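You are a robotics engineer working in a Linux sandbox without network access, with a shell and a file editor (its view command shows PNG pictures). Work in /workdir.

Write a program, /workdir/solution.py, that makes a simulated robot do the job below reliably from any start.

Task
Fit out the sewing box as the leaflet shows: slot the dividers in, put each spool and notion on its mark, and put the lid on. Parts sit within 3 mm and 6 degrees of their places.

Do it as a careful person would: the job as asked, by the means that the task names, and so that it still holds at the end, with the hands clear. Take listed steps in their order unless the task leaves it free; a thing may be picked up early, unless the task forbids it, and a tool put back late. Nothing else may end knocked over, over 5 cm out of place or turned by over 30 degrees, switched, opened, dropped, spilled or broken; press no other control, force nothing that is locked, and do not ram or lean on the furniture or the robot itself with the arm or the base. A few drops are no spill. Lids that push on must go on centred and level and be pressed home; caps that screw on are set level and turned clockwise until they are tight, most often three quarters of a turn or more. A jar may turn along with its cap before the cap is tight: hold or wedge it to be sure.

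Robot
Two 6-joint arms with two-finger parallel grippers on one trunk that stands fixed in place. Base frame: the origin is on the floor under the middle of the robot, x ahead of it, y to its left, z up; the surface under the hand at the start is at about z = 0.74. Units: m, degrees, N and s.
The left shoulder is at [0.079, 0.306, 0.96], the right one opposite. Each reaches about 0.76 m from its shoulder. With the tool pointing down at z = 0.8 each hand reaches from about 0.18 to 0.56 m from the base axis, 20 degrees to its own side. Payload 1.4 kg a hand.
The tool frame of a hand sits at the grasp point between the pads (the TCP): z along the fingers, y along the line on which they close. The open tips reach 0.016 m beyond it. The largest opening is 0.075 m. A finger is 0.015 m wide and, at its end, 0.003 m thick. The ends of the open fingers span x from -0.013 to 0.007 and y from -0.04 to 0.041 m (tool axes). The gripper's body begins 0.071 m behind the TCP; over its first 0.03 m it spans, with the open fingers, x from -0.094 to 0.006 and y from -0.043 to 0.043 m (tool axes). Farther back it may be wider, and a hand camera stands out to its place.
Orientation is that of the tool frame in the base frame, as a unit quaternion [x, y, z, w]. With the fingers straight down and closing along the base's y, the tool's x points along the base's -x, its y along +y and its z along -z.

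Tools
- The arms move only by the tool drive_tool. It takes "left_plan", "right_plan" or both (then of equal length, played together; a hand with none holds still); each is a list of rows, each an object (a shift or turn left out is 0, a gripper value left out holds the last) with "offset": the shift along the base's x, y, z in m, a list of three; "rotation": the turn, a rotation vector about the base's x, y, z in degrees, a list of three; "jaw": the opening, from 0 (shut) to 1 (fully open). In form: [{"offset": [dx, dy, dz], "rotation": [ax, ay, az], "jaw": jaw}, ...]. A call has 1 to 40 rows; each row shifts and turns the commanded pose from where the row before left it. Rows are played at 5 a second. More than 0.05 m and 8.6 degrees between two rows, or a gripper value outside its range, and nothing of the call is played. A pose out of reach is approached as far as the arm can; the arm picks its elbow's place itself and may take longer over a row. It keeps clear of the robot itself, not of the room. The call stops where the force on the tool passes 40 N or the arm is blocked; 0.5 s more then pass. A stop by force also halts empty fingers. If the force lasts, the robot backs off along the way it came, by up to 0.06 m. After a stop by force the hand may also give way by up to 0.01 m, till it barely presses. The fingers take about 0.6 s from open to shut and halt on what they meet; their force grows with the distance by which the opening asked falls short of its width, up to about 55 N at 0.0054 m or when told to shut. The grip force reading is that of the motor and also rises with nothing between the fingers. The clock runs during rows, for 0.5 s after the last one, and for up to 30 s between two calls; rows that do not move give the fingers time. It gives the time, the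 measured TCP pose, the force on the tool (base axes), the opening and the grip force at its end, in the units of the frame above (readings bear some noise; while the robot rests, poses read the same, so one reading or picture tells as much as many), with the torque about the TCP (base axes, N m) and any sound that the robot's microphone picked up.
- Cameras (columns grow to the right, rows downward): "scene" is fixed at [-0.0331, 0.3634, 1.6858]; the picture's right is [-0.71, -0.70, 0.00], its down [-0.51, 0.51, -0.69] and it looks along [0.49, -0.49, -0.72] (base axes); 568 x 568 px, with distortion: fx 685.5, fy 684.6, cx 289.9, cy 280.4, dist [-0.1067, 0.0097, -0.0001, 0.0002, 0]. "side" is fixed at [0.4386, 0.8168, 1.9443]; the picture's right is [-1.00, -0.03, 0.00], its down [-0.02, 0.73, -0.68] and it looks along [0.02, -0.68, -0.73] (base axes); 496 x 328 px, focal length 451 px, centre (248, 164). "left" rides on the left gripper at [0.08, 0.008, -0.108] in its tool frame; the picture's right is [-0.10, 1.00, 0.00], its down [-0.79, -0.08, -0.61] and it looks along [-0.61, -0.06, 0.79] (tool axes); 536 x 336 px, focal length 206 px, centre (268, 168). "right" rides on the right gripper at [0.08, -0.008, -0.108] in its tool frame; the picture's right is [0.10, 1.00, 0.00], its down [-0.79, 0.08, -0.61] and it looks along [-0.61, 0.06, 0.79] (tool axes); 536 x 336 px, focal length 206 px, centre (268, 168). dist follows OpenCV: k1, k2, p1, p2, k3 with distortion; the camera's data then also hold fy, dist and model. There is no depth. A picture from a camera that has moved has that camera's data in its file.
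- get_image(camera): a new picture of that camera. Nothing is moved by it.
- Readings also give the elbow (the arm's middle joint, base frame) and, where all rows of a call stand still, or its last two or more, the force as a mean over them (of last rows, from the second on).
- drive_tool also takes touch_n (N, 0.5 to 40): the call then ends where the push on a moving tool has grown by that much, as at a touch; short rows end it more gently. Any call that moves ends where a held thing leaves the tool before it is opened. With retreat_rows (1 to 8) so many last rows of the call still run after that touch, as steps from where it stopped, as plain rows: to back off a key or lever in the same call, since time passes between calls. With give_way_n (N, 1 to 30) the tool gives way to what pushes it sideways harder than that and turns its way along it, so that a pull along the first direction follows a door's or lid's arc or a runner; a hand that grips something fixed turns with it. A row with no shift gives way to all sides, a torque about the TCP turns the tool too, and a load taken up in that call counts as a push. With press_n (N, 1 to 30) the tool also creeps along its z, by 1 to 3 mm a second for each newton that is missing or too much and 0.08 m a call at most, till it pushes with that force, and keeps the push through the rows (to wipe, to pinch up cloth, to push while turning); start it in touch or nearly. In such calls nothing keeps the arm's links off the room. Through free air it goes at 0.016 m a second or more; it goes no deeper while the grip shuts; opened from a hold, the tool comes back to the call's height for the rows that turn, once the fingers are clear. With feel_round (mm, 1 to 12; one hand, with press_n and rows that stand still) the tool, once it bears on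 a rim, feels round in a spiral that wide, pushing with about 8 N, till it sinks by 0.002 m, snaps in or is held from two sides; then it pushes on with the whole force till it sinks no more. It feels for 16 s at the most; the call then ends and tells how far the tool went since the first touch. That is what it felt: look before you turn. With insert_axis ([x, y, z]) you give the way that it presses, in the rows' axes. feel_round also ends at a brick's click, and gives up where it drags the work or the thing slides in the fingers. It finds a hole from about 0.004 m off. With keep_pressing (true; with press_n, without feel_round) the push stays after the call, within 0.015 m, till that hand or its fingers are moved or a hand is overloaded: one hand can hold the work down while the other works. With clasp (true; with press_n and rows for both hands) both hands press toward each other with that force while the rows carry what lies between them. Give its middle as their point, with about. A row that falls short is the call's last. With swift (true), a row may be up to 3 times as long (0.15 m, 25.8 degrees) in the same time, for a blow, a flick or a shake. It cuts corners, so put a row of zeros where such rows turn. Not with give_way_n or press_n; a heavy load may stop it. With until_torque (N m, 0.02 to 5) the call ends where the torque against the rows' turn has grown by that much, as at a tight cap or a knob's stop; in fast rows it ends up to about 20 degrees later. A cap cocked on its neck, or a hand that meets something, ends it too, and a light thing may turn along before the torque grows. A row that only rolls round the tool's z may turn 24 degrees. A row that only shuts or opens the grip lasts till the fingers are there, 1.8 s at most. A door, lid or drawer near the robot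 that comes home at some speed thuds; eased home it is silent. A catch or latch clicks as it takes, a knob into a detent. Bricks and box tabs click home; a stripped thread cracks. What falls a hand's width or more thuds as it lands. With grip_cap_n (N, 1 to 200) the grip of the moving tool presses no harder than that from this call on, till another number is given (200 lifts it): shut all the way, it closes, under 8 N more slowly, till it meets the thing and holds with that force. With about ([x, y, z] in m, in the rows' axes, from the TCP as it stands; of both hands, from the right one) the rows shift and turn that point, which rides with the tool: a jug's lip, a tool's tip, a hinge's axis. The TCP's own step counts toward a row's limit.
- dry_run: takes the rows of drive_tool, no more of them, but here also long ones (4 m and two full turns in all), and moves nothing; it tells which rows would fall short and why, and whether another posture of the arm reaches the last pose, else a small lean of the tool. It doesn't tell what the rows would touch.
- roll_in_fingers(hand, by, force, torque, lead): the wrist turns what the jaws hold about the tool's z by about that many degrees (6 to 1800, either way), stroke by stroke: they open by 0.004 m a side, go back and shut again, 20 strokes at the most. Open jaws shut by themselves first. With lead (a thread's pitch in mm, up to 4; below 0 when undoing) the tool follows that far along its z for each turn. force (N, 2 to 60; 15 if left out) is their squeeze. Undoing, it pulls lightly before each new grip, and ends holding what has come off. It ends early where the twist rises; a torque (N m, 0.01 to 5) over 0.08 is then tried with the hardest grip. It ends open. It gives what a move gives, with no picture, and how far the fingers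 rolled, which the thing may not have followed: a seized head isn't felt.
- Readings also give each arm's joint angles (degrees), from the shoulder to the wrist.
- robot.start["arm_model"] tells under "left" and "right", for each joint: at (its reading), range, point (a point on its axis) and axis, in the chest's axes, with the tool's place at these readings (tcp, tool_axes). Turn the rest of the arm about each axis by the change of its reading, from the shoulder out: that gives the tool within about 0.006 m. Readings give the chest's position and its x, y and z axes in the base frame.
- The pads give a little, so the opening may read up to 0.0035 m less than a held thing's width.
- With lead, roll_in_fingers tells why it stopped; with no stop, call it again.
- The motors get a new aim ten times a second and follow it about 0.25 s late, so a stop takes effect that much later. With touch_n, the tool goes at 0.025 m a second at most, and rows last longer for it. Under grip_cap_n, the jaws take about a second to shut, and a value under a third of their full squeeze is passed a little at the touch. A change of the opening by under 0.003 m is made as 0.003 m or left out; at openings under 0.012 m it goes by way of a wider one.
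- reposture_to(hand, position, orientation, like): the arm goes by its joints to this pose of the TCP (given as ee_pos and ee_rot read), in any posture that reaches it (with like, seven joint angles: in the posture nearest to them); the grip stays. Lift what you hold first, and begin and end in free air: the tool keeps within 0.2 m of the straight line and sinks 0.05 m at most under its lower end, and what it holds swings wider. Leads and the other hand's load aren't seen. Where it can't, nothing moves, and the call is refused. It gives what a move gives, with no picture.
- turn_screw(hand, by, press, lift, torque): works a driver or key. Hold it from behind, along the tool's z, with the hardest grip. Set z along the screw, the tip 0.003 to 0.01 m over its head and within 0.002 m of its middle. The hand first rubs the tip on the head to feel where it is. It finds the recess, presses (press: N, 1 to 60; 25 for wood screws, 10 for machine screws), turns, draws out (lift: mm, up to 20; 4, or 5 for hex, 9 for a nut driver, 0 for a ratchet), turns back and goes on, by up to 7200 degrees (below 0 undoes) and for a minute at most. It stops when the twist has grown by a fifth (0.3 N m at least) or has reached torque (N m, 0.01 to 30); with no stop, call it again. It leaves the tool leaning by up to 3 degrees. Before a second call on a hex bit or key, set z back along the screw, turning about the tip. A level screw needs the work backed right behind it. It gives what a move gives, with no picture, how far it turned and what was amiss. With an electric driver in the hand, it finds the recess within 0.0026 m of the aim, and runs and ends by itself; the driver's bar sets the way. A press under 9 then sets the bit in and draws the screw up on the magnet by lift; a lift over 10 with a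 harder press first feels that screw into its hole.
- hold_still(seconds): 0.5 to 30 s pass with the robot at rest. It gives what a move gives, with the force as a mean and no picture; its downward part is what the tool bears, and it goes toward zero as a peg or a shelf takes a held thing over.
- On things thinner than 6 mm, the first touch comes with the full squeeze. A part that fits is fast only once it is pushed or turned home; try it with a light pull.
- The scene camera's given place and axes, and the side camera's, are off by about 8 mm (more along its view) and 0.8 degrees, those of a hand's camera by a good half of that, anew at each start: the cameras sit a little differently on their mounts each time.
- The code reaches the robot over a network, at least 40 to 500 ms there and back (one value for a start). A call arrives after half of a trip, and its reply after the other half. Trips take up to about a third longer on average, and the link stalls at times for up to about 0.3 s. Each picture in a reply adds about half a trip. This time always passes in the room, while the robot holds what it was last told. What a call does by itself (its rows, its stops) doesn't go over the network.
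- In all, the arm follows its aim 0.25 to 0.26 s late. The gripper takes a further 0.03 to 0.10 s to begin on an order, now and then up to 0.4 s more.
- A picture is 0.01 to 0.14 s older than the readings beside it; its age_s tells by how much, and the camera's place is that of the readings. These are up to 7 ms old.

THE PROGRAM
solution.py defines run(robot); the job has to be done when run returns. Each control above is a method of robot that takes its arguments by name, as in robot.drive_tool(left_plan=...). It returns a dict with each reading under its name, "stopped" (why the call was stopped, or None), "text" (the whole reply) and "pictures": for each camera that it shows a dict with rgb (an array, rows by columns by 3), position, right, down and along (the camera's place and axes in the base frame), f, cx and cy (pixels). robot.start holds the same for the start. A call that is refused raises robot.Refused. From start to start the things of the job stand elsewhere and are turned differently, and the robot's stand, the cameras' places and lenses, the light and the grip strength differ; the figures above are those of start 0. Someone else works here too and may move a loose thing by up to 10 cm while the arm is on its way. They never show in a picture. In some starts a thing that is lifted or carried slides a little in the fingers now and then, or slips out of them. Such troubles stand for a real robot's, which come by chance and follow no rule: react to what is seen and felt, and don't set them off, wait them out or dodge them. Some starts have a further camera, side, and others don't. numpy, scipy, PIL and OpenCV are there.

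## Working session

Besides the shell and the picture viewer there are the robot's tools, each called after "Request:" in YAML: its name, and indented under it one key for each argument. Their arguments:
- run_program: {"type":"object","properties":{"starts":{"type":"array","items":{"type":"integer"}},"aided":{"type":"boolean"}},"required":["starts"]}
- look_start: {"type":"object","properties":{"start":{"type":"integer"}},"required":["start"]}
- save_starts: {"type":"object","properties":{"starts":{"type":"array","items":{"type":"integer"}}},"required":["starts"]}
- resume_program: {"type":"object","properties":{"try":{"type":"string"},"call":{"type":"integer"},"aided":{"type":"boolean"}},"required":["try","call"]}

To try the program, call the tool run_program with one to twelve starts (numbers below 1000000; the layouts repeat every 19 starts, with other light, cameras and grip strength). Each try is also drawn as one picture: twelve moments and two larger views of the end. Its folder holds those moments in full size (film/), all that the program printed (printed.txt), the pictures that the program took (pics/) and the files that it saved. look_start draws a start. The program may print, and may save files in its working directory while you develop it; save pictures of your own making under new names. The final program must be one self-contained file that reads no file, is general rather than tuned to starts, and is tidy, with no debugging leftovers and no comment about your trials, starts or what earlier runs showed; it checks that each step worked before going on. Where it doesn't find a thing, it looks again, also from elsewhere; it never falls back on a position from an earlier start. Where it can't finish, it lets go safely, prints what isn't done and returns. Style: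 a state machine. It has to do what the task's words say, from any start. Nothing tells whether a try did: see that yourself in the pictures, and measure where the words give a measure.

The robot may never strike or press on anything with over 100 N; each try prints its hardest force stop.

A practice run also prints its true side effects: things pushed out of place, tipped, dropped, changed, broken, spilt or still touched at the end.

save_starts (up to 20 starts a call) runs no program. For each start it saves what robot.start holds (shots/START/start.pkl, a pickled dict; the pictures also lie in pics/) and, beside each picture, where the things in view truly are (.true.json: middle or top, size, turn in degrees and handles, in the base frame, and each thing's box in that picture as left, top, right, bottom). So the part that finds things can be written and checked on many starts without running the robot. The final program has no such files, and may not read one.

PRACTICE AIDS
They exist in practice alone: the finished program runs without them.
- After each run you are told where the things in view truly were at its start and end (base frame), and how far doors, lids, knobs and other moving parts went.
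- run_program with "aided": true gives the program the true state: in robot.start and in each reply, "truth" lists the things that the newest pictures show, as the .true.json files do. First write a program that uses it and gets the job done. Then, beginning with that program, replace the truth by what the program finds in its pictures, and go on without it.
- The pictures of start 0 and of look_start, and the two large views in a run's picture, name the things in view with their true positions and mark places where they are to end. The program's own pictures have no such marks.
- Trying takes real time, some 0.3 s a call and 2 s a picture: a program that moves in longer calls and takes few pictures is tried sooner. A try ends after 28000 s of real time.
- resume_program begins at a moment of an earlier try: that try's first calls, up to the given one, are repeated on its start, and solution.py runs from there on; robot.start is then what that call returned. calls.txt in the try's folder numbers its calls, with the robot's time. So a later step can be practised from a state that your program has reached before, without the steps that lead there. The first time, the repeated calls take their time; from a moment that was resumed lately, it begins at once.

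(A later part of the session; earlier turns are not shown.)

```bash
cd /workdir && cat src/s7_plan.py
```

```text
# ---------------------------------------------------------------- planning

# A way to hold a thing: the tool's pose in its frame, the width between the pads, a cost.
Grip = namedtuple('Grip', 'pose width cost')
# A thing's place in the box, how far above it the thing begins to enter, how
# exactly (x, y) it must then be lined up, and the grip force it can take.
Seat = namedtuple('Seat', 'pose mouth tolerance force')
# One move of a thing: `goals` are poses with costs, in the box's frame for a final move.
Move = namedtuple('Move', 'thing arm grip opening goals final')
# What is kept free beyond the models of the fingertips, the knuckles, the hand and its camera.
SPARES, GROUND_SPARES = (0, 0, 3, 3, 8, 6), (-2.5, -2.5, 3, 3, 4, 4)
GUARD_OPENING = 10.0
UPRIGHT_GRIP = tool_pose((26, 0, 30), 0, 8 * DEG)
MEETING_PLACE = (460, 0, CLEAR_HEIGHT + 10)


def grips_at(place, heading, width, tilts, depths=(6,), cost=0.0):
    """Grips round a point of a thing, which lies `depths` beyond the TCP."""
    return [Grip(tool_pose(place, heading * DEG, tilt * DEG) @ frame((0, 0, -depth)), width,
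                 cost + (min(abs(tilt - 8), abs(abs(tilt) - 90)) / 45) ** 2 + (depth - 6) / 12)
            for tilt in tilts for depth in depths]


def spins(count):
    return [frame(turn=turn) for turn in turns(count)]


class Planner:
    """Chooses which hand moves a thing, with which grip, and where to."""

    def __init__(self, scene):
        self.scene, self.arms = scene, scene.rig.arms
        self.stations = []
        self.failures = []
        long, first, second = scene.dividers
        self.seats = {
            long: Seat(flat(0, 0, FLOOR), 27.5, (1.0, 0.6), 200),
            first: Seat(flat(-CROSS_X, 0, FLOOR, np.pi / 2), 27.5, (1.0, 0.6), 200),
            second: Seat(flat(CROSS_X, 0, FLOOR, np.pi / 2), 27.5, (1.0, 0.6), 200),
            **{thing: Seat(flat(PEG_X[colour], ROW_Y, FLOOR), 30, (0.8, 0.8), 25)
               for colour, thing in scene.spools.items()},
            scene.needles: Seat(flat(NEEDLES_X, ROW_Y, FLOOR), 19.5, (0.8, 0.8), 20),
            scene.thimble: Seat(flat(THIMBLE_X, ROW_Y, FLOOR), 20, (1.0, 1.0), 15),
            scene.tin: Seat(flat(71.3, -33.5, FLOOR), 28, (2.0, 2.0), 20),
            scene.tape: Seat(flat(0, -33.5, FLOOR), 28, (2.0, 2.0), 20),
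            scene.cushion: Seat(flat(-71.3, -33.5, FLOOR), 28, (2.0, 2.0), 15),
            scene.lid: Seat(flat(0, 0, SHOULDER), LIP - SHOULDER, (0.7, 0.7), 200)}
        # Height and diameter at which the round things are held.
        self.waists = {**dict.fromkeys(scene.spools.values(), (37, 28.8)),
                       scene.needles: (38, 16.4), scene.thimble: (14.5, 16), scene.tin: (35, 39),
                       scene.tape: (14, 38), scene.cushion: (23, 46)}

    # -- grips and poses

    def grips(self, thing):
        """The ways to hold a thing that stands, up to its symmetry."""
        scene, tilts = self.scene, (8, 18, 28, 36, 44)
        if thing is scene.box:
            walls = [((109 * s, y, 23), 90 * t, abs(y) / 60 + 0.3)
                     for s in (-1, 1) for t in (-1, 1) for y in (-40, -28, 28, 40)]
            walls += [((x, 69 * s, 23), 90 + 90 * t, abs(x) / 60)
                      for s in (-1, 1) for t in (-1, 1) for x in (-65, 0, 65)]
            return [grip for place, heading, cost in walls
                    for grip in grips_at(place, heading, 8, tilts, cost=cost)]
        if thing is scene.lid:
            return [grip for heading in range(0, 180, 15)
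                    for grip in grips_at((0, 0, 50), heading, 23.4, (0, *tilts, 51, 57))]
        if thing in scene.dividers:
            return [grip for x in (-55, -42, -34, -26, -15, 0, 26, 34) if abs(x) < thing.solid.high[0] - 15
                    for grip in grips_at((x, 0, 24), 0, 4, tilts, cost=(x / 60) ** 2)]
        height, width = self.waists[thing]
        return grips_at((0, 0, height), 0, width, (0, 10, 20, 30, 40), (6, 10))

    def righting_grips(self, thing):
        """Slanted grips, with which a round thing can be taken lying and put down standing."""
        height, width = self.waists[thing]
        return grips_at((0, 0, height), 0, width, (-40, -50, -45), (6, 10, 13))

    def edge_grips(self, thing, tilts=(8, 18, 28, 36, 44)):
        """Grips across a lying divider, toward its ends, with the fingertips down on the ground."""
        face = frame(thing.solid.middle, about(0, -np.pi / 2))
        return [grip._replace(pose=face @ grip.pose)
                for x in (-85, -65, -54, -42, 42, 54, 65, 85) if abs(x) < thing.solid.high[0] - 8
                for heading in (0, 180) for tilt in tilts
                for grip in grips_at((x, 0, 7 * np.sin(tilt * DEG) - 2.7), heading, 28, [tilt], [16],
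                                     abs(x) / 100 - 1.2)]

    def symmetries(self, thing):
        return spins(24 if thing in self.scene.small else 1 if thing is self.scene.box else 2)

    def reversible(self, thing):
        return thing is self.scene.tape or thing in self.scene.spools.values()

    def sources(self, thing):
        """The poses that the thing may be taken to have, in its own frame."""
        if thing not in self.scene.small:
            return self.symmetries(thing)
        ends = [np.eye(4)] + [frame((0, 0, thing.solid.high[2]), about(0, np.pi))] * self.reversible(thing)
        level = [end @ flat(0, 0, 0, np.arctan2(*(thing.pose() @ end)[2, 1::-1])) for end in ends]
        return [pose @ spin for pose in level for spin in spins(24)]

    def lean(self, thing):
        lean = lean_of(thing.pose())
        return min(lean, np.pi - lean) if self.reversible(thing) else lean

    # -- what is in the way

    def clearance(self, arm, tool, width, obstacles, most=6.0):
        """The least gap between the hand and anything near it."""
        for k, (solid, pose) in enumerate(arm.gripper(tool, width)):
            points = carry(pose, solid.points)
            most = min(most, (points[:, 2] - self.scene.ground(points)).min() - GROUND_SPARES[k])
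            for other, place in obstacles:
                if most > 0:
                    most = gap_between(solid, pose, other, place, most + SPARES[k]) - SPARES[k]
        return most

    def obstacles(self, without=()):
        return [(TRUNK, np.eye(4))] + [(thing.solid, thing.pose()) for thing in self.scene.known()[1:]
                                      if thing not in without]

    def mistrust(self, arm, tool):
        """A cost for tool poses like those at which something has gone wrong."""
        return sum(arm is other and not differ(tool, pose, 20, 13) for other, pose in self.failures)

    def best_pose(self, arm, options, grip, load, widths, obstacles, limit=np.inf):
        """The cheapest of (pose of the thing, cost): its cost, number and the jaws' width."""
        ranked = []
        for number, (pose, cost) in enumerate(options):
            tool = pose @ grip
            if tool[2, 2] < -0.6 and cost < limit:
                cost += arm.strain(tool) / 2 + self.mistrust(arm, tool)
                cost += max(0, 3 - TRUNK.distance(carry(tool, HAND_ENDS)).min() / 8)
                if cost < limit:
                    ranked.append((cost + arm.strain(lifted(tool, load)) / 2, number, tool))
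        best = (limit, None, None)
        for cost, number, tool in sorted(ranked, key=lambda entry: entry[0]):
            for width, extra in zip(widths, (0, 0, 2)):
                if cost + extra < best[0]:
                    gap = self.clearance(arm, tool, width, obstacles)
                    total = cost + extra + 3 * (1 - gap / 6) ** 2 if gap > 0.7 else np.inf
                    best = (total, number, width) if total < best[0] else best
        return best

    def in_base(self, goals, final):
        base = self.scene.box.pose() if final else np.eye(4)
        return [(base @ pose, cost) for pose, cost in goals]

    def sequel(self, divider, arm, pose):
        """How awkward the next grip will be on a divider that an arm has brought to a pose."""
        if pose[2, 3] > CLEAR_HEIGHT:
            taker = self.scene.rig.other(arm)
            strains = [taker.strain(pose @ spin @ UPRIGHT_GRIP) for spin in spins(2)]
            return min(strains) if pose[1, 2] * taker.side > 0 else np.inf
        if lean_of(pose) < 45 * DEG:
            return min(arm.strain(pose @ UPRIGHT_GRIP), 3)
        # Whoever hands it over must have its top edge on the side of the other arm.
        tools = [pose @ spin @ grip.pose for spin in spins(2) for grip in self.edge_grips(divider, [18])[:2]]
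        return min([giver.strain(tool) for tool in tools for giver in self.arms
                    if tool[2, 2] < 0 and tool[:3, 1] @ pose[:3, 2] * giver.side < 0] + [3])

    def transfer(self, thing, grips, goals, final=False, ignore=()):
        """The cost of the best Move of a thing to one of some goals, and the Move or None."""
        sources = self.sources(thing)
        starts = [(thing.pose() @ pose, 0.0) for pose in sources]
        around, ahead = self.obstacles(ignore), self.obstacles((thing, *ignore))
        ends = dict.fromkeys(self.arms, goals)
        if thing in self.scene.dividers and not final:
            ends = {arm: [(pose, cost + self.sequel(thing, arm, pose)) for pose, cost in goals]
                    for arm in self.arms}
        limit, best = np.inf, None
        for grip, arm in itertools.product(sorted(grips, key=lambda grip: grip.cost), self.arms):
            load = carry(inverse(grip.pose), thing.solid.points[::3])
            widths = [min(grip.width + extra, FULL_OPEN) for extra in (16, 9, 5)]
            first, source, opening = self.best_pose(arm, starts, grip.pose, load, widths, around,
                                                    limit - grip.cost)
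            if source is not None:
                second, goal, _ = self.best_pose(arm, self.in_base(ends[arm], final), grip.pose, load,
                                                 [grip.width + 5], ahead, limit - grip.cost - first)
                if goal is not None:
                    limit = grip.cost + first + second
                    best = Move(thing, arm, grip._replace(pose=sources[source] @ grip.pose), opening,
                                [(pose @ inverse(sources[source]), cost) for pose, cost in ends[arm]], final)
        LOG('   plan', thing.name, 'final' if final else 'spot', '%.2f' % limit, best and (best.arm.name, best.opening, best.grip.pose[:3, 3], round(np.arccos(-best.grip.pose[2, 2]) / DEG)))  # DEV
        return limit, best

    def goal_for(self, move):
        """The goal that is still free and suits the way the thing sits in the hand, or None."""
        thing, grip = move.thing, inverse(move.thing.local)
        load = carry(thing.local, thing.solid.points[::3])
        goals = [goal for goal in move.goals if move.final or self.is_free(thing, goal[0])]
        _, number, _ = self.best_pose(move.arm, self.in_base(goals, move.final), grip, load,
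                                      [move.grip.width + 3], self.obstacles([thing]))
        return None if number is None else goals[number][0]

    def regrip(self, thing, arm):
        """The Move to its seat for a divider that this or the other hand holds, or None."""
        giver, limit, best = thing.holder, np.inf, None
        around, opening = self.obstacles([thing]), GUARD_OPENING if giver is arm else 20
        hand = [] if giver is arm else giver.gripper(giver.pose(), giver.width + 10)
        for grip, spin in itertools.product(self.grips(thing), spins(2)):
            grip = grip._replace(pose=spin @ grip.pose)
            if giver is not arm or grip.pose[1, 1] * thing.local[1, 1] > 0:
                load = carry(inverse(grip.pose), thing.solid.points[::3])
                here = self.best_pose(arm, [(thing.pose(), 0.0)], grip.pose, load, [opening], around + hand)[0]
                there = self.best_pose(arm, self.in_base(self.seat_goals(thing), True), grip.pose, load,
                                       [GUARD_OPENING], around)[0]
                cost = grip.cost + here + (there if giver is arm else min(there, 6))
                if cost < limit:
                    limit, best = cost, Move(thing, arm, grip, opening, self.seat_goals(thing), True)
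        LOG('   plan regrip', '%.2f' % limit, best and (best.grip.pose[:3, 3], round(np.arccos(-best.grip.pose[2, 2]) / DEG)))  # DEV
        return best

    # -- free places

    def is_level(self, solid, pose, margin=10):
        points = carry(pose, solid.points[::3])
        points = np.vstack([points + (x, y, 0) for x in (-margin, margin) for y in (-margin, margin)])
        return np.ptp(self.scene.ground(points, False)) < 2 and points[:, 0].min() > 185

    def room(self, thing, pose, most=50.0):
        """The gap between a thing at a pose and the others."""
        for other in self.scene.known()[1:]:
            if other is not thing:
                solid = BOX_SPACE if other is self.scene.box else other.solid
                most = gap_between(thing.solid, pose, solid, other.pose(), most)
        return most

    def is_free(self, thing, pose, least=5.0):
        """Whether a thing has room at a pose, outside the places that are kept for the box."""
        return self.room(thing, pose, least) >= least and (thing is self.scene.box or all(
            gap_between(thing.solid, pose, BOX_SPACE, station, least) >= least for station in self.stations))

    def spots(self, thing, orientations, handy=320, count=6, off_board=0.0):
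        """Free resting poses at a handy distance from a shoulder, with costs.

        `orientations` gives the ones that are wanted at a place.
        """
        goals, taken = [], []
        places = np.mgrid[225:530:20, -560:370:20].reshape(2, -1).T
        reach = np.min([np.linalg.norm(places - arm.shoulder[:2], axis=1) for arm in self.arms], 0)
        costs = (np.linalg.norm(places - thing.centre()[:2], axis=1) / 400
                 + np.maximum(abs(reach - handy) - 50, 0) / 80
                 + off_board * (self.scene.ground(np.c_[places, 0 * reach], False) == TABLE))
        for least, extra in ((40, 0), (22, 1)):
            for place, cost in sorted(zip(places, costs), key=lambda entry: entry[1]):
                if len(taken) == count or cost > 2.5:
                    break
                if all(np.linalg.norm(place - other) > 55 for other in taken):
                    poses = [self.scene.rested(thing.solid, place, turn) for turn in orientations(place)]
                    free = [pose for pose in poses
                            if self.is_level(thing.solid, pose) and self.is_free(thing, pose, least)]
                    taken += [place] * bool(free)
                    goals += [(pose, cost + extra) for pose in free]
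        return goals

    def standing_spots(self, thing):
        if thing not in self.scene.small:
            # Pale wood shows best on the green board.
            return self.spots(thing, lambda place: turns(12), 350, 9, 0.7 * (thing in self.scene.dividers))
        return [(pose @ spin, cost) for pose, cost in self.spots(thing, lambda place: turns(1))
                for spin in spins(12)]

    def lying_spots(self, thing):
        """Poses lying with the top toward a shoulder, from which the thing can be stood up."""
        def orientations(place):
            x, y = min((arm.shoulder[:2] - place for arm in self.arms), key=np.linalg.norm)
            return [about(2, np.arctan2(y, x) + yaw * DEG) @ about(1, np.pi / 2) @ about(2, np.pi)
                    for yaw in (-25, 0, 25)]

        grip, goals = self.righting_grips(thing)[-1], []
        for pose, cost in self.spots(thing, orientations, 410, 10):
            cost = min(self.best_pose(arm, [(pose, cost)], grip.pose, None, [grip.width + 16],
                                      self.obstacles([thing]))[0] for arm in self.arms)
            goals += [(pose @ spin, cost) for spin in spins(2) if cost < np.inf]
        return goals

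    def flat_spots(self, divider):
        poses = [turn @ about(0, np.pi / 2) @ spin for turn in turns(12) for spin in turns(2)]
        return self.spots(divider, lambda place: poses, 400, 4, 1.5)

    def meeting_poses(self, divider):
        """Poses in the air in which a divider's top edge leans toward one of the arms."""
        return [(frame(MEETING_PLACE, about(0, roll * DEG)) @ spin, 0.0)
                for roll in (-45, 45) for spin in spins(18)]

    def spare_spots(self, thing):
        lying = self.lying_spots(thing) if thing in self.scene.small else []
        lying += self.flat_spots(thing) if thing in self.scene.dividers else []
        return self.standing_spots(thing) + [(pose, cost + 2) for pose, cost in lying]

    # -- routes

    def routes(self, thing, final):
        """Kinds of moves for a thing: (extra cost, grips, function that gives the goals, final)."""
        if thing in self.scene.dividers and self.lean(thing) > 45 * DEG:
            return ([(0, self.edge_grips(thing), self.meeting_poses, False)] * (thing not in self.scene.unsure) * final
                    + [(3, self.edge_grips(thing), self.flat_spots, False)])
        if thing in self.scene.small and self.lean(thing) > 45 * DEG:
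            middle, length = thing.solid.middle, thing.solid.high[2]
            across = grips_at(middle, 0, self.waists[thing][1], (90, -90, 70, -70, 135, -135),
                              (6, 10, 12))
            endwise = [Grip(frame(middle, about(1, np.pi / 2) @ about(2, turn))
                            @ frame((0, 0, -depth)), length, 0.6 + depth / 20)
                       for turn in (-np.pi / 2, np.pi / 2) for depth in (6, 11)]
            return [(0, self.righting_grips(thing), self.standing_spots, False),
                    (2.5, across + endwise, self.lying_spots, False)]
        return ([(0, self.grips(thing), self.seat_goals, True)] * final
                + [(2.5, self.grips(thing), self.standing_spots, False)])

    def seat_goals(self, thing):
        return [(self.seats[thing].pose @ spin, 0.0) for spin in self.symmetries(thing)]

    def step_for(self, thing, final, ignore=()):
        """The next move that brings a thing toward its seat, or just out of the way."""
        limit, best = np.inf, None
        for extra, grips, goals, into_box in self.routes(thing, final):
            if limit > extra + 0.5:
                cost, move = self.transfer(thing, grips, goals(thing), into_box, ignore)
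                if cost + extra < limit:
                    limit, best = cost + extra, move
        return best

    def in_station(self, pose):
        return [thing for thing in (*self.scene.small, self.scene.lid, *self.scene.dividers)
                if thing.local is not None and thing.holder is None
                and gap_between(BOX_SPACE, pose, thing.solid, thing.pose()) < 18]

    def best_station(self, candidates):
        """The level one of (pose, cost) that has the least to clear away, in a list."""
        ranked = [(cost + len(self.in_station(pose)), k) for k, (pose, cost) in enumerate(candidates)
                  if self.is_level(BOX_SPACE, pose, 9)]
        return [candidates[k][0] for _, k in sorted(ranked)[:1]]

    def work_station(self):
        """Where the box can stand within reach of both hands."""
        return self.best_station([(flat(x, y, TABLE, np.pi / 2), abs(x - 330) / 60 + (y / 50) ** 2)
                                  for x in range(300, 355, 5) for y in range(-60, 61, 15)])

    def halfway_station(self):
        """Where the box can be put down nearer, to be taken with another grip."""
        pose, rack = self.scene.box.pose(), self.scene.rack
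        poses = [(shifted(pose, (-x, y, 0)), abs(x - 90) / 25 + abs(y) / 40)
                 for x in range(30, 131, 10) for y in (-40, -20, 0, 20, 40)]
        return self.best_station([(pose, cost) for pose, cost in poses if rack.local is None
                                  or gap_between(BOX_SPACE, pose, FULL_RACK, rack.pose()) > 12])

    def box_is_handy(self):
        pose = self.scene.box.pose()
        return (288 < pose[0, 3] < 375 and abs(pose[1, 3]) < 100 and lean_of(pose) < 1.5 * DEG
                and abs(pose[0, 0]) < 0.6)

    def box_move(self, ignore=()):
        """The box's move to the work station or, if that is awkward, to a nearer place."""
        box, limit, best = self.scene.box, np.inf, None
        for extra, station in zip((0, 1), self.stations):
            goals = [(pose, abs(yaw_of(inverse(pose) @ box.pose())) / 3)
                     for pose in (station @ spin for spin in spins(2))]
            cost, move = self.transfer(box, self.grips(box), goals, ignore=ignore)
            if cost + extra < limit:
                limit, best = cost + extra, move
            if limit < 2.5:
                break
        return limit, best

    def move_for(self, thing):
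        """The next move for a thing: its own, or that of something in its way."""
        scene = self.scene
        self.stations = self.work_station() if thing is scene.box else []
        if thing is scene.box:
            blocking = [other for station in self.stations for other in self.in_station(station)]
            if self.box_move(blocking)[0] > 2.5:
                self.stations += self.halfway_station()
            for station in self.stations:
                for other in self.in_station(station):
                    if move := self.step_for(other, False):
                        return move

        def plan(ignore=()):
            return self.box_move(ignore)[1] if thing is scene.box else self.step_for(thing, True, ignore)

        if move := plan():
            return move
        loose = sorted((other for other in scene.small if other is not thing
                        and other.local is not None and other.holder is None),
                       key=lambda other: np.linalg.norm(other.centre() - thing.centre()))
        for others in [[other] for other in loose[:4]] + [loose[:3]]:
            if plan(others):
                for other in others:
                    if move := self.step_for(other, False):
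                        return move
        return None

    def pressing_pose(self, arm, lid):
        """The pose in which the shut fingers stand upright on the lid's knob."""
        top = carry(lid.pose(), LID.high[2] * UP) + 16 * UP
        poses = [(tool_pose(top, heading * DEG), 0.0) for heading in range(-90, 91, 15)]
        _, number, _ = self.best_pose(arm, poses, np.eye(4), None, [0], self.obstacles([lid]))
        return None if number is None else poses[number][0]

    def viewpoint(self, arm, goal, worker, tool):
        """A pose from which an idle hand's camera sees a long thing at its goal from the side."""
        target, ranked = goal[:3, 3] + 20 * UP, []
        for x, y, heading, tilt in itertools.product(range(250, 551, 30), range(40, 281, 30),
                                                     range(-150, 151, 15), (15, 30, 45)):
            pose = lifted(tool_pose((x, target[1] + y * arm.side, TABLE), heading * DEG, tilt * DEG))
            camera = pose @ arm.mount
            right, down, ahead = carry(inverse(camera), target)
            if ahead > 0 and abs(right) < 0.8 * ahead and -0.55 < down / ahead < 0.05:
                sight = camera[:3, 3] - target
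                endwise = max(abs(unit(sight[:2]) @ goal[:2, 0]) - 0.6, 0)
                ranked.append((np.linalg.norm(sight) / 200 + 4 * endwise + unit(sight)[2]
                               + down / ahead + arm.strain(pose), pose))
        now = worker.gripper(worker.pose(), 40)
        then = worker.gripper(tool, 40) + now
        if worker.held is not None:
            now.append((worker.held.solid, worker.held.pose()))
        for cost, pose in sorted(ranked, key=lambda entry: entry[0]):
            if cost < np.inf and self.clearance(arm, pose, FULL_OPEN, then, 55) >= 55 \
                    and self.clearance(arm, pose, FULL_OPEN, [(TRUNK, np.eye(4))], 20) >= 20:
                way = Rig.route(arm, pose, ROW_SHIFT) or []
                if way and all(self.clearance(arm, step, FULL_OPEN, now, 35) >= 35 for step in way[::2]):
                    return pose
        return None
```

```bash
cd /workdir && cat src/s8_job.py | head -300
```

```text
# --------------------------------------------------------------------- job

# Pairs of poses (x, y, z, heading, tilt), left and right, that overlook the workplace.
SURVEY = [((300, 60, 950, 0, 8), (300, -380, 950, 0, 8)),
          ((450, 80, 930, 0, 25), (380, -330, 900, 50, 15)),
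          ((380, 150, 900, 50, 15), (460, -450, 930, -15, 25)),
          ((440, 290, 930, 0, 25), (460, -150, 930, 0, 25)),
          ((360, 300, 900, -55, 15), (380, -200, 900, -55, 15)),
          ((300, 320, 950, 0, 8), (300, -130, 950, 0, 8))]
SECOND_LOOK = [((270, 230, 930, 0, -12), (270, -470, 930, -20, -12)),
               ((290, 0, 930, -35, -10), (400, -500, 920, -45, 15)),
               ((400, 300, 920, 40, 10), (270, -230, 930, 0, -12)),
               ((480, 150, 910, -45, 25), (480, -330, 910, 0, 25))]
MOST_MOVES = 12
MOST_TRIES = 6
PRESS_FORCE = 25


class State(enum.Enum):
    (SURVEY, CHOOSE, SEARCH, APPROACH, GRASP, CARRY, SET_DOWN, REGRIP, HAND_OVER, LINE_UP, INSERT,
     EASE_IN, LOWER, RELEASE, CHECK, DROPPED, REVIEW, PRESS, FINISH, DONE) = range(20)


class Job:
    """The state machine: each state is a method that returns the next state."""

    def __init__(self, robot):
        belief = Belief()
        self.rig = Rig(robot, belief)
        self.scene = Scene(self.rig, belief)
        self.planner = Planner(self.scene)
        self.todo = list(self.planner.seats)
        self.given_up = []
        self.attempts, self.searches = Counter(), Counter()
        self.move = self.goal = self.origin = self.held_width = None
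        self.wanted, self.watchers = [], []
        self.tries = 0
        self.reviewed = self.pressed = self.upright = False

    def run(self):
        state = State.SURVEY
        while state is not State.DONE:
            LOG.state(self, state)  # DEV
            state = getattr(self, state.name.lower())()

    # -- helpers

    def overlook(self, poses, widths):
        """Take both hands to a pair of poses and take their pictures."""
        goals = {arm: tool_pose(pose[:3], pose[3] * DEG, pose[4] * DEG)
                 for arm, pose in zip(self.rig.arms, poses)}
        self.rig.travel(goals, dict.fromkeys(goals, widths))
        return [self.rig.picture(arm) for arm in self.rig.arms]

    def has_load(self):
        return self.move.arm.width > self.held_width - min(3.0, self.held_width / 2)

    def goal_pose(self):
        return self.scene.box.pose() @ self.goal if self.move.final else self.goal

    def load_at(self, height, step=np.eye(4)):
        """The tool's pose with the held thing at a height above its goal, and a step aside."""
        return raised(self.goal_pose() @ step, height) @ inverse(self.move.thing.local)

    def steer_load(self, height, speed=12.0):
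        arm, tool = self.move.arm, self.load_at(height)
        if not self.move.final and arm.joints_for(tool) is None:
            # The wrist cannot level it, so it has to pivot in the fingers as it lands.
            tool[:3, :3] = arm.pose()[:3, :3]
        return self.rig.steer(arm, tool, speed)

    def offsets(self, thing, goal):
        """How far the corners or the middle of a thing's foot are from their places at a goal."""
        if thing in self.scene.small:
            foot = carry(inverse(goal), np.r_[carry(goal, thing.solid.middle)[:2],
                                              carry(goal, thing.solid.points)[:, 2].min()])[None]
        else:
            foot = np.array([(-1, -1, 0), (-1, 1, 0), (1, -1, 0), (1, 1, 0)]) * thing.solid.high
        return (carry(thing.pose(), foot) - carry(goal, foot)) @ about(2, yaw_of(goal))

    def load_offsets(self):
        return self.offsets(self.move.thing, self.goal_pose())

    def is_centred(self, tolerance):
        return (abs(self.load_offsets()[:, :2]) < tolerance).all()

    def centre_load(self, height, tolerance):
        """Steer the held thing over its goal until the joint readings agree."""
        for _ in range(4):
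            if not self.steer_load(height) or self.is_centred(tolerance):
                break
        LOG('   centred', self.load_offsets()[[0, -1]].ravel())  # DEV

    def loosen_load(self, slide, pivot):
        """Allow for the held thing having slid and pivoted between the pads.

        A small thing that was taken upright keeps its lean until it has been pushed about.
        """
        thing = self.move.thing
        twist = 0.03 if thing in self.scene.dividers else 0.2
        thing.loosen((0.7 * slide, 0.03, slide), 0.02 if self.upright and self.tries < 3 else (twist, pivot, twist))

    def watch(self, touched=False):
        """Look at the held thing and the box; gives the next state if either is lost or has moved."""
        thing, arm = self.move[:2]
        box, before = self.scene.box, self.scene.box.pose()
        if not self.has_load():
            return State.DROPPED
        self.loosen_load(*(1.2, 2) if touched else (0.5, 0.7))
        if not self.move.final:
            self.scene.look(self.watchers, [thing])
            return None
        if touched:
            box.loosen((1, 1, 0), (0, 0, 0.5))
        self.scene.look(self.watchers, (thing, box))
        if box.local is not None and not differ(box.pose(), before, 15, 10):
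            LOG('   seen', self.load_offsets()[[0, -1]].ravel(), arm.force)  # DEV
            return None
        self.rig.steer(arm, raised(arm.pose(), 70), 25)
        if box.local is None:
            self.scene.relocate(box, [self.rig.picture(watcher) for watcher in self.watchers])
        return State.CARRY

    def call_watcher(self, tool):
        """Bring the other hand's camera to look on from the side."""
        arm, other = self.move.arm, self.rig.other(self.move.arm)
        pose = self.planner.viewpoint(other, self.goal_pose(), arm, tool)
        self.watchers = [arm]
        if pose is not None and self.rig.travel({other: pose}, {other: FULL_OPEN}):
            self.watchers.append(other)
        LOG('   watcher', pose is not None and (pose @ other.mount)[:3, 3] - self.goal_pose()[:3, 3])  # DEV

    def back_off(self, tool):
        """Give up a grasp and remember that it failed."""
        arm = self.move.arm
        self.planner.failures.append((arm, tool))
        self.rig.steer(arm, lifted(arm.pose()), 25)
        return State.CHOOSE

    def seat_in_hand(self):
        """Take the thing to ride with the hand: the pads centre it, and turn a divider flat to them."""
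        thing, arm, grip = self.move[:3]
        pose, doubt = thing.pose() @ grip.pose, (1.5, 2, 2)
        self.upright = thing in self.scene.small and self.planner.lean(thing) < 4 * DEG
        if self.upright:
            axis = thing.pose()[:3, 2] * np.sign(thing.pose()[2, 2])
            pose, doubt = frame(pose[:3, 3], rotation(np.cross(axis, UP)) @ pose[:3, :3]), (0.5, 0.15, 0.5)
        off = inverse(arm.pose()) @ pose
        if thing in self.scene.dividers:
            off = frame(off[:3, 3], about(1, rotvec(off[:3, :3])[1]))
            doubt = (0.5 if grip.width < 10 else 3, 2, 0.5)
        thing.put(arm.pose() @ shifted(off, (0, -off[1, 3], 0)) @ inverse(grip.pose), (2, 0.3, 2), doubt, arm)
        arm.held, self.held_width, self.watchers = thing, arm.width, [arm]

    def let_go(self, width):
        """Open the hand, and take the thing to rest where it was held."""
        thing, arm = self.move[:2]
        scene, pose, goal = self.scene, thing.pose(), self.goal_pose()
        self.rig.jaws(arm, width)
        arm.held = None
        if thing.heft > 1:
            arm.forget_play(scale=2)
        if not self.move.final:
            turn = about(2, yaw_of(pose @ inverse(goal))) @ goal[:3, :3]
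            scene.settle(thing, scene.rested(thing.solid, carry(pose, thing.solid.middle), turn))
        elif thing is scene.lid:
            thing.put(pose, (1, 1, 2), 1, scene.box)
        else:
            shift = carry(pose, thing.solid.middle) - carry(goal, thing.solid.middle)
            lean = 0.4 if thing in (scene.tin, scene.tape, scene.cushion) else 1.5
            thing.put(shifted(goal, shift * (1, 1, 0)), (1, 1, 0.3), (lean, lean, 1), scene.box)

    def ground_load(self):
        """A thing that bears on the floor is as far along the line of sight as the floor is."""
        thing, arm = self.move[:2]
        sight = thing.centre() - (arm.pose() @ arm.mount)[:3, 3]
        step = -sight / sight[2] * self.load_offsets()[:, 2].mean()
        thing.local = inverse(arm.pose()) @ shifted(thing.pose(), step)

    def try_again(self):
        """Lift the held thing off its seat; after many tries it is put aside instead."""
        thing, arm = self.move[:2]
        self.tries += 1
        self.rig.relax(arm)
        self.steer_load(self.planner.seats[thing].mouth + 6)
        self.scene.box.loosen((1, 1, 0), (0, 0, 0.5))
        if self.tries < MOST_TRIES:
            return State.LINE_UP
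        self.planner.failures.append((arm, self.load_at(0)))
        self.move = self.move._replace(goals=[])
        return State.CARRY

    def is_seated(self, thing, slack=0.0):
        """Whether a thing is seen to be at its place in the box."""
        if thing not in self.scene.known() or self.scene.box.local is None:
            return False
        pose = inverse(self.scene.box.pose() @ self.planner.seats[thing].pose) @ thing.pose()
        shift = carry(pose, thing.solid.middle) - thing.solid.middle
        lean = lean_of(pose)
        if self.planner.reversible(thing):
            lean = min(lean, np.pi - lean)
        LOG('   misfit', thing.name, shift, '%.1f deg' % (lean / DEG), '%.1f' % (wrap(2 * yaw_of(pose)) / 2 / DEG))  # DEV
        if thing in self.scene.small:
            return np.linalg.norm(shift) < 1.8 + slack and lean < (4 + 2 * slack) * DEG
        highest = shift[2] + abs(pose[2, :2]) @ thing.solid.high[:2]
        # The slots and the lip guide what is down in them, so the height tells the most.
        aside = 4 if thing is self.scene.lid else 2.5
        return (np.linalg.norm(shift[:2]) < aside + slack / 2 and shift[2] < 2.2 + slack and highest < 3.2 + slack
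                and lean < 5 * DEG and abs(pose[0, 1]) < 3 * DEG)

    # -- states

    def survey(self):
        """Calibrate the arms on the board and find all things."""
        views = []
        for number, poses in enumerate(SURVEY):
            views += self.overlook(poses, 0 if number % 2 else FULL_OPEN)
        if self.scene.find_board(views) < 0.35:
            print('The project board was not found.')
            return State.FINISH
        self.scene.find_all(views)
        return State.CHOOSE

    def choose(self):
        """Decide on the next move."""
        scene, planner = self.scene, self.planner
        needed = [scene.box, *self.todo]
        needed += [scene.rack] * any(thing.holder is scene.rack for thing in needed)
        missing = [thing for thing in needed if thing.local is None]
        self.wanted = [thing for thing in missing if self.searches[thing] < 3]
        if self.wanted:
            return State.SEARCH
        if scene.box in missing or scene.box in self.given_up:
            return State.FINISH
        self.given_up += [thing for thing in self.todo if thing not in scene.known()]
        self.todo = [thing for thing in self.todo if thing not in self.given_up]
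        if not self.todo or self.todo == [scene.lid] and not all(
                self.is_seated(thing, 4) for thing in self.given_up):
            return State.FINISH
        thing = self.todo[0] if planner.box_is_handy() else scene.box
        if thing is scene.lid and not self.reviewed:
            return State.REVIEW
        self.attempts[thing] += 1
        allowed = MOST_MOVES * (3 if thing is scene.box else 1)
        self.move = planner.move_for(thing) if self.attempts[thing] <= allowed else None
        if self.move is None:
            self.given_up.append(thing)
            return State.CHOOSE
        return State.APPROACH

    def search(self):
        """Look over the whole workplace for the things that are lost."""
        scene, views = self.scene, []
        self.searches.update(self.wanted)
        for arm in self.rig.arms:
            self.rig.go_home(arm)
        for tour in (SURVEY, SECOND_LOOK):
            for poses in tour:
                views += self.overlook(poses, FULL_OPEN)
            fit(scene.belief, views, scene.known(), scene.known() + scene.fingers, (6, 4, 2))
            for thing in self.wanted:
                if thing.local is None:
                    scene.relocate(thing, views)
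            if all(thing.local is not None for thing in self.wanted):
                break
        return State.CHOOSE

    def approach(self):
        """Bring the open hand round the thing, looking on the way down."""
        thing, arm, grip, opening = self.move[:4]
        planned = thing.pose()
        self.rig.go_home(self.rig.other(arm))
        if not self.rig.travel({arm: raised(planned @ grip.pose, 55)}, {arm: opening}):
            return self.back_off(planned @ grip.pose)
        for height in (22, 0, None):
            thing.loosen((1, 1, 0), (0, 0, 1))
            self.scene.look([arm], [thing])
            if thing not in self.scene.known() or differ(thing.pose(), planned, 12, 15):
                self.rig.steer(arm, lifted(arm.pose()), 25)
                return State.CHOOSE
            if height is not None and not self.rig.steer(arm, raised(thing.pose() @ grip.pose, height)):
                return self.back_off(planned @ grip.pose)
        return State.GRASP

    def grasp(self):
        """Close the hand, lift the thing and see how it sits."""
        thing, arm, grip, opening = self.move[:4]
        self.origin, self.tries, self.pressed = thing.pose(), 0, False
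        tool = self.origin @ grip.pose
        for _ in range(3):
            if np.linalg.norm(tool[:3, 3] - arm.pose()[:3, 3]) > 1.3:
                self.rig.steer(arm, tool)
        LOG('   grasp miss', tool[:3, 3] - arm.pose()[:3, 3])  # DEV
        if differ(tool, arm.pose(), 5, 10):
            self.rig.relax(arm)
            thing.loosen((3, 3, 0.3), (1, 1, 3))
            return self.back_off(tool)
        seat = self.planner.seats.get(thing)
        self.rig.jaws(arm, 0, seat.force if seat else 200)
        LOG('   width', arm.width, grip.width, self.rig.reply[arm.name + '_grip_force'])  # DEV
```

```bash
cd /workdir && cat src/s8_job.py | tail -n +301; cat dev.py
```

```text
        if not max(grip.width - 6, 1.5) < arm.width < grip.width + 3:
            thing.loosen((5, 5, 0.5), (2, 2, 10))
            if arm.width < 1.5:
                thing.clues, thing.local, thing.holder = [self.origin], None, None
            self.rig.jaws(arm, opening)
            return self.back_off(tool)
        self.seat_in_hand()
        self.rig.steer(arm, raised(arm.pose(), 30), 8)
        if self.has_load():
            self.rig.steer(arm, lifted(arm.pose(), carry(thing.local, thing.solid.points)), 20)
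        if not self.has_load():
            return State.DROPPED
        self.scene.look([arm], [thing])
        return State.CARRY

    def carry(self):
        """Take the thing to above its goal, or to a free spot if that cannot be reached."""
        thing, arm = self.move[:2]
        scene, planner, other = self.scene, self.planner, self.rig.other(arm)
        self.rig.go_home(other)
        self.watchers = [arm]
        self.goal = planner.goal_for(self.move) if scene.box.local is not None else None
        if self.goal is None:
            self.move = self.move._replace(goals=planner.spare_spots(thing), final=False)
            self.goal = planner.goal_for(self.move)
        if self.goal is None or self.tries > MOST_TRIES + 3:
            self.move, self.goal = self.move._replace(final=False), self.origin
        height = 25 + (planner.seats[thing].mouth if self.move.final else 20)
        arrived = self.rig.travel({arm: self.load_at(height)}, speed=25)
        if not self.has_load():
            return State.DROPPED
        if not arrived and self.goal is not self.origin:
            planner.failures.append((arm, self.load_at(0)))
            self.tries += 1
            return State.CARRY
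        self.loosen_load(2, 2)
        if self.move.final and thing not in scene.small:
            self.call_watcher(self.load_at(0))
        if self.move.final:
            return State.LINE_UP
        return State.HAND_OVER if self.goal[2, 3] > CLEAR_HEIGHT else State.SET_DOWN

    def set_down(self):
        """Lower the thing onto a free spot until it bears on it."""
        thing, arm = self.move[:2]
        for height in (10, -2):
            if trouble := self.watch():
                return trouble
            if self.goal is not self.origin and not self.planner.is_free(thing, self.goal):
                return State.CARRY
            hanging = arm.force[2]
            self.steer_load(height, 8)
        for height in (-3.5, -5):
            if arm.force[2] < hanging + 1.2:
                self.steer_load(height)
        LOG('   set down', self.load_offsets()[[0, -1]].ravel(), arm.force, hanging)  # DEV
        standing = thing in self.scene.dividers and lean_of(self.goal) < 45 * DEG
        return State.REGRIP if standing else State.RELEASE

    def regrip(self):
        """Take a new grip on a standing divider, between fingers that keep it from toppling."""
        thing, arm = self.move[:2]
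        self.attempts[thing] += 1
        move = self.planner.regrip(thing, arm) if self.attempts[thing] < MOST_MOVES else None
        if move is None or thing is not self.todo[0] or not self.planner.box_is_handy():
            return State.RELEASE
        self.steer_load(0)
        self.let_go(move.opening)
        self.move = move
        self.rig.steer(arm, thing.pose() @ move.grip.pose, 4)
        return State.GRASP

    def hand_over(self):
        """Pass a divider that is held by its edges to the other hand, which takes it by its faces."""
        thing, giver = self.move[:2]
        if trouble := self.watch():
            return trouble
        rig, taker = self.rig, self.rig.other(giver)
        move = self.planner.regrip(thing, taker)
        if move and rig.travel({taker: thing.pose() @ raised(move.grip.pose, 50)}, {taker: move.opening}):
            self.watchers = [giver, taker]
            for gap in (22, 0, 0):
                thing.loosen(0.3, (1.5, 0.2, 0.2))
                if trouble := self.watch():
                    return trouble
                rig.steer(taker, thing.pose() @ raised(move.grip.pose, gap), 6)
            rig.jaws(taker, 0)
            LOG('   taken', taker.width, (inverse(taker.pose()) @ thing.pose() @ move.grip.pose)[:3, 3], giver.force)  # DEV
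            if 1.5 < taker.width < move.grip.width + 3:
                self.move, giver.held = move, None
                self.seat_in_hand()
                rig.jaws(giver, 50)
                rig.steer(giver, giver.pose() @ frame((0, 0, -50)))
                return State.CARRY
            rig.jaws(taker, move.opening)
            rig.steer(taker, thing.pose() @ raised(move.grip.pose, 50))
        self.planner.failures.append((giver, self.load_at(0)))
        self.move = self.move._replace(goals=[])
        return State.CARRY

    def line_up(self):
        """Bring the thing exactly over its seat."""
        seat = self.planner.seats[self.move.thing]
        for step in range(5):
            if trouble := self.watch():
                return trouble
            if self.is_centred(np.array(seat.tolerance) * (1.2 + step / 4)) \
                    and self.load_offsets()[:, 2].max() < seat.mouth + 9:
                break
            self.centre_load(seat.mouth + 5, seat.tolerance)
        return State.INSERT

    def insert(self):
        """Let the thing down into the mouth of its seat, circling a little to find the way."""
        thing, arm = self.move[:2]
        seat = self.planner.seats[thing]
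        heights = (2, 0, -7.5, -10)
        if thing in self.scene.small:
            sway = np.array([1.2, 1.2, 0]) * min(self.tries, 3)
            heights = (2, -1.5, -4, -10) if self.tries else heights
        else:
            sway = np.array([1.5 if thing is self.scene.lid else 0.6, 1.5, 1 / thing.solid.high[0]])
            sway *= 1 + min(self.tries, 3) / 3
        shares = np.linspace(0, 1, 36 if sway.any() else 6)[1:, None]
        swings = sway * np.sin(np.pi * shares) ** 0.5 * np.sin(2 * np.pi * shares * (3, 4, 2.5))
        heights = seat.mouth + np.interp(shares[:, 0], (0, 0.15, 0.8, 1), heights)
        self.rig.glide(arm, [self.load_at(height, flat(x, y, 0, yaw))
                             for height, (x, y, yaw) in zip(heights, swings)])
        if trouble := self.watch(True):
            return trouble
        heights = self.load_offsets()[:, 2]
        if heights.max() < seat.mouth - (6.5 if thing in self.scene.dividers else 3):
            return State.LOWER
        if thing in self.scene.dividers and np.ptp(heights) > 1.5:
            return State.EASE_IN
        return self.try_again()

    def ease_in(self):
        """One end of a divider is in its slot: press toward that end and sweep the other one in."""
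        thing, arm = self.move[:2]
        mouth, half = self.planner.seats[thing].mouth, thing.solid.high[0]
        offsets = self.load_offsets()
        side = 1 if offsets[-1, 2] < offsets[0, 2] else -1
        shares = np.linspace(0, 1, 37)[1:]
        ends = np.c_[3 * np.sin(np.pi * shares) ** 0.5 * np.sin(6 * np.pi * shares),
                     np.interp(shares, (0.12, 1), (9, -2))]
        self.rig.glide(arm, [self.load_at(mouth - 8, frame(
            (2 * side, y / 2, z / 2), about(2, -side * y / 2 / half) @ about(1, side * z / 2 / half)))
            for y, z in ends])
        if trouble := self.watch(True):
            return trouble
        return State.LOWER if self.load_offsets()[:, 2].max() < mouth - 5 else self.try_again()

    def lower(self):
        """Take the thing all the way down, without forcing it."""
        thing, arm, scene = *self.move[:2], self.scene
        if thing is not scene.lid:
            self.steer_load(9, 6)
            if self.load_offsets()[:, 2].max() > 14:
                return self.try_again()
        guided = thing in (*scene.dividers, *scene.spools.values(), scene.needles)
        for depth in (2, 4, 6, 9):
            tolerance = 3.5 if guided and depth > 2 else (0.7 if thing in scene.small else 1.1) + depth / 6
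            if thing in scene.small and not (depth > 2 and self.is_centred(1.0)):
                self.centre_load(3, 0.6)
            self.steer_load(-depth, 6)
            if trouble := self.watch(True):
                return trouble
            height = self.load_offsets()[:, 2].mean()
            if thing is scene.cushion and height < 5 and (arm.force[2] > 1.7 or height > 1.5 - depth):
                self.ground_load()
            offsets = self.load_offsets()
            height = offsets[:, 2].mean()
            if height > 6 or abs(offsets[:, :2]).max() > 5:
                break
            if height < (3 if depth > 2 or arm.force[2] > 2 else 1.3) and self.is_centred(tolerance):
                return State.RELEASE
        return State.RELEASE if thing is scene.lid and height < 6 else self.try_again()

    def release(self):
        """Let go and draw the hand back."""
        arm, grip = self.move[1:3]
        self.let_go(grip.width + (6 if self.move.final else 14))
        self.rig.steer(arm, raised(arm.pose(), 20), 5)
        self.rig.steer(arm, raised(arm.pose(), 30))
        self.rig.jaws(arm, FULL_OPEN)
        return State.CHECK

    def check(self):
        """See where the thing has come to rest."""
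        thing, scene = self.move.thing, self.scene
        if scene.box.local is not None:
            scene.box.loosen((0.5, 0.5, 0), (0, 0, 0.3))
        open_box = self.move.final and thing is not scene.lid
        views = scene.look(self.watchers, (thing, scene.box) if open_box else (thing,))
        if thing in scene.unsure and thing.local is not None:
            scene.read_notches(thing, views)
            scene.unsure.discard(thing)
        if self.move.final and self.is_seated(thing, 0.2 * min(self.attempts[thing] - 1, 3)):
            self.todo.remove(thing)
            if thing.holder is None:
                thing.put(thing.pose(), 0.5, 0.5, scene.box)
        elif self.move.final and thing is scene.lid and not self.pressed and self.is_seated(thing, 3.5):
            return State.PRESS
        return State.CHOOSE

    def press(self):
        """Press home a lid that stands proud, with the shut fingers on its knob."""
        lid, arm = self.move[:2]
        self.pressed = True
        tool = self.planner.pressing_pose(arm, lid)
        self.rig.go_home(self.rig.other(arm))
        if tool is not None and self.rig.travel({arm: raised(tool, 15)}, {arm: 0}):
            for _ in range(2):
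                self.rig.steer(arm, raised(tool, 3), 6)
            push = [raised(arm.aim, -depth) for depth in range(2, 72, 2)]
            self.rig.play({arm: push}, rest=0, touch_n=PRESS_FORCE)
            LOG('   pressed', arm.pose()[:3, 3] - tool[:3, 3], arm.force)  # DEV
            self.rig.relax(arm)
            self.rig.steer(arm, raised(tool, 40))
        self.rig.jaws(arm, FULL_OPEN)
        self.call_watcher(arm.pose())
        self.scene.box.loosen((4, 4, 0), (0, 0, 2))
        lid.loosen((0.5, 0.5, 2), (1, 1, 0.5))
        return State.CHECK

    def review(self):
        """Look over everything in the box once more before the lid goes on."""
        scene, arm = self.scene, self.rig.right
        parts = [thing for thing in self.planner.seats if thing is not scene.lid]
        self.rig.go_home(self.rig.left)
        for thing in parts:
            if thing.local is not None:
                thing.loosen((0.7, 0.7, 0.2), 0.5)
        for heading in (0, 70):
            if scene.box.local is not None and self.rig.travel(
                    {arm: tool_pose(scene.box.pose()[:3, 3] + 95 * UP, heading * DEG)}, {arm: FULL_OPEN}):
                scene.look([arm], [scene.box, *parts])
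        amiss = [thing for thing in parts if not self.is_seated(thing, 0.8)]
        self.given_up = [thing for thing in self.given_up if thing in amiss]
        self.todo = [thing for thing in amiss if thing not in self.given_up] + [scene.lid]
        self.reviewed = len(self.todo) == 1
        return State.CHOOSE

    def dropped(self):
        """The thing has left the hand: see where it went."""
        thing, arm = self.move[:2]
        print(f'The {thing.name} slipped out of the fingers.')
        thing.clues = [self.origin, self.scene.rested(thing.solid, thing.centre(), self.origin[:3, :3])]
        arm.held = thing.holder = thing.local = None
        self.rig.relax(arm)
        self.rig.jaws(arm, FULL_OPEN)
        self.rig.steer(arm, lifted(arm.pose()), 25)
        self.scene.relocate(thing, self.scene.look(self.watchers))
        return State.CHOOSE

    def finish(self):
        """Leave the hands empty and clear, and tell what is not done."""
        for arm in self.rig.arms:
            self.rig.go_home(arm)
        undone = [thing.name for thing in self.planner.seats if thing in self.todo + self.given_up]
        print('Not done: ' + ', '.join(undone) if undone else 'The sewing box is fitted out and closed.')
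        return State.DONE


def run(robot):
    Job(robot).run()


# ---- development wrapper
import pickle as _pickle, traceback as _tb, time as _time
class _Log:
    verbose=False; stop=None; rec=None; lines=[]
    def __call__(s,*a):
        s.lines.append(' '.join(map(str,a)))
        if s.rec is None or getattr(s.rec,'offline',False) is True: print(*a)
    def fine(s,*a):
        if s.verbose: print(*a)
    def state(s,job,st):
        s.job=job; r=getattr(job.rig,'reply',None) or {}
        s(f'[{len(s.rec.log)-1} t={r.get("t",0):.0f}]',st.name,job.move.thing.name if job.move and st.name not in('CHOOSE','SEARCH','FINISH') else '')
        if STOP and STOP(job,st): raise KeyboardInterrupt
LOG=_Log(); STOP=None; _DRAW={}
_look=Scene.look
def _drawlook(s,arms,focus=()):
    V=_look(s,arms,focus); n=len(LOG.rec.log)-len(V)
    for i,v in enumerate(V):
        P=[np.c_[v.project(carry(v.placed[k][1],e['local'])),np.where(e['weight']==0,0,np.where(abs(e['miss'])<.8,1,2))] for k,e in v.matched.items() if k in v.placed]
        _DRAW[n+i]=np.vstack(P).astype(np.float32) if P else None
    return V
Scene.look=_drawlook
class _Rec:
    offline=False
    def __init__(s,robot):
        s.r=robot; s.Refused=robot.Refused; s.start=robot.start; s.log=[('start',{},s.pack(robot.start))]
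    def pack(s,r):
        r=dict(r); r['pictures']={k:dict(p,rgb=cv2.imencode('.png',p['rgb'])[1]) for k,p in (r.get('pictures') or {}).items()}; return r
    def __getattr__(s,n):
        def call(**k):
            r=getattr(s.r,n)(**k); s.log.append((n,k,s.pack(r)))
            if r.get('stopped') or 'out of reach' in r['text']: LOG('   !!',r.get('stopped'),[l[:150] for l in r['text'].split('\n') if not l.startswith(('left_','right_','chest','t:','left joints','right joints'))])
            else:
                x=[l[:150] for l in r['text'].split('\n') if not l.startswith(('left_','right_','chest','t:','left joints','right joints','taken'))]
                if x: LOG('   !!',x)
            return r
        return call
_run=run
def run(robot):
    np.set_printoptions(precision=1,suppress=True,linewidth=170)
    if getattr(robot,'offline',False) is True: LOG.rec=robot; return _run(robot)
    LOG.rec=rec=_Rec(robot)
    try: _run(rec)
    except KeyboardInterrupt: pass
    except Exception: LOG(_tb.format_exc()); print(_tb.format_exc()[-400:])
    finally: _pickle.dump(_DRAW,open('draw.pkl','wb')); _pickle.dump(rec.log,open('rec.pkl','wb')); open('log.txt','w').write('\n'.join(LOG.lines)+'\n')
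```

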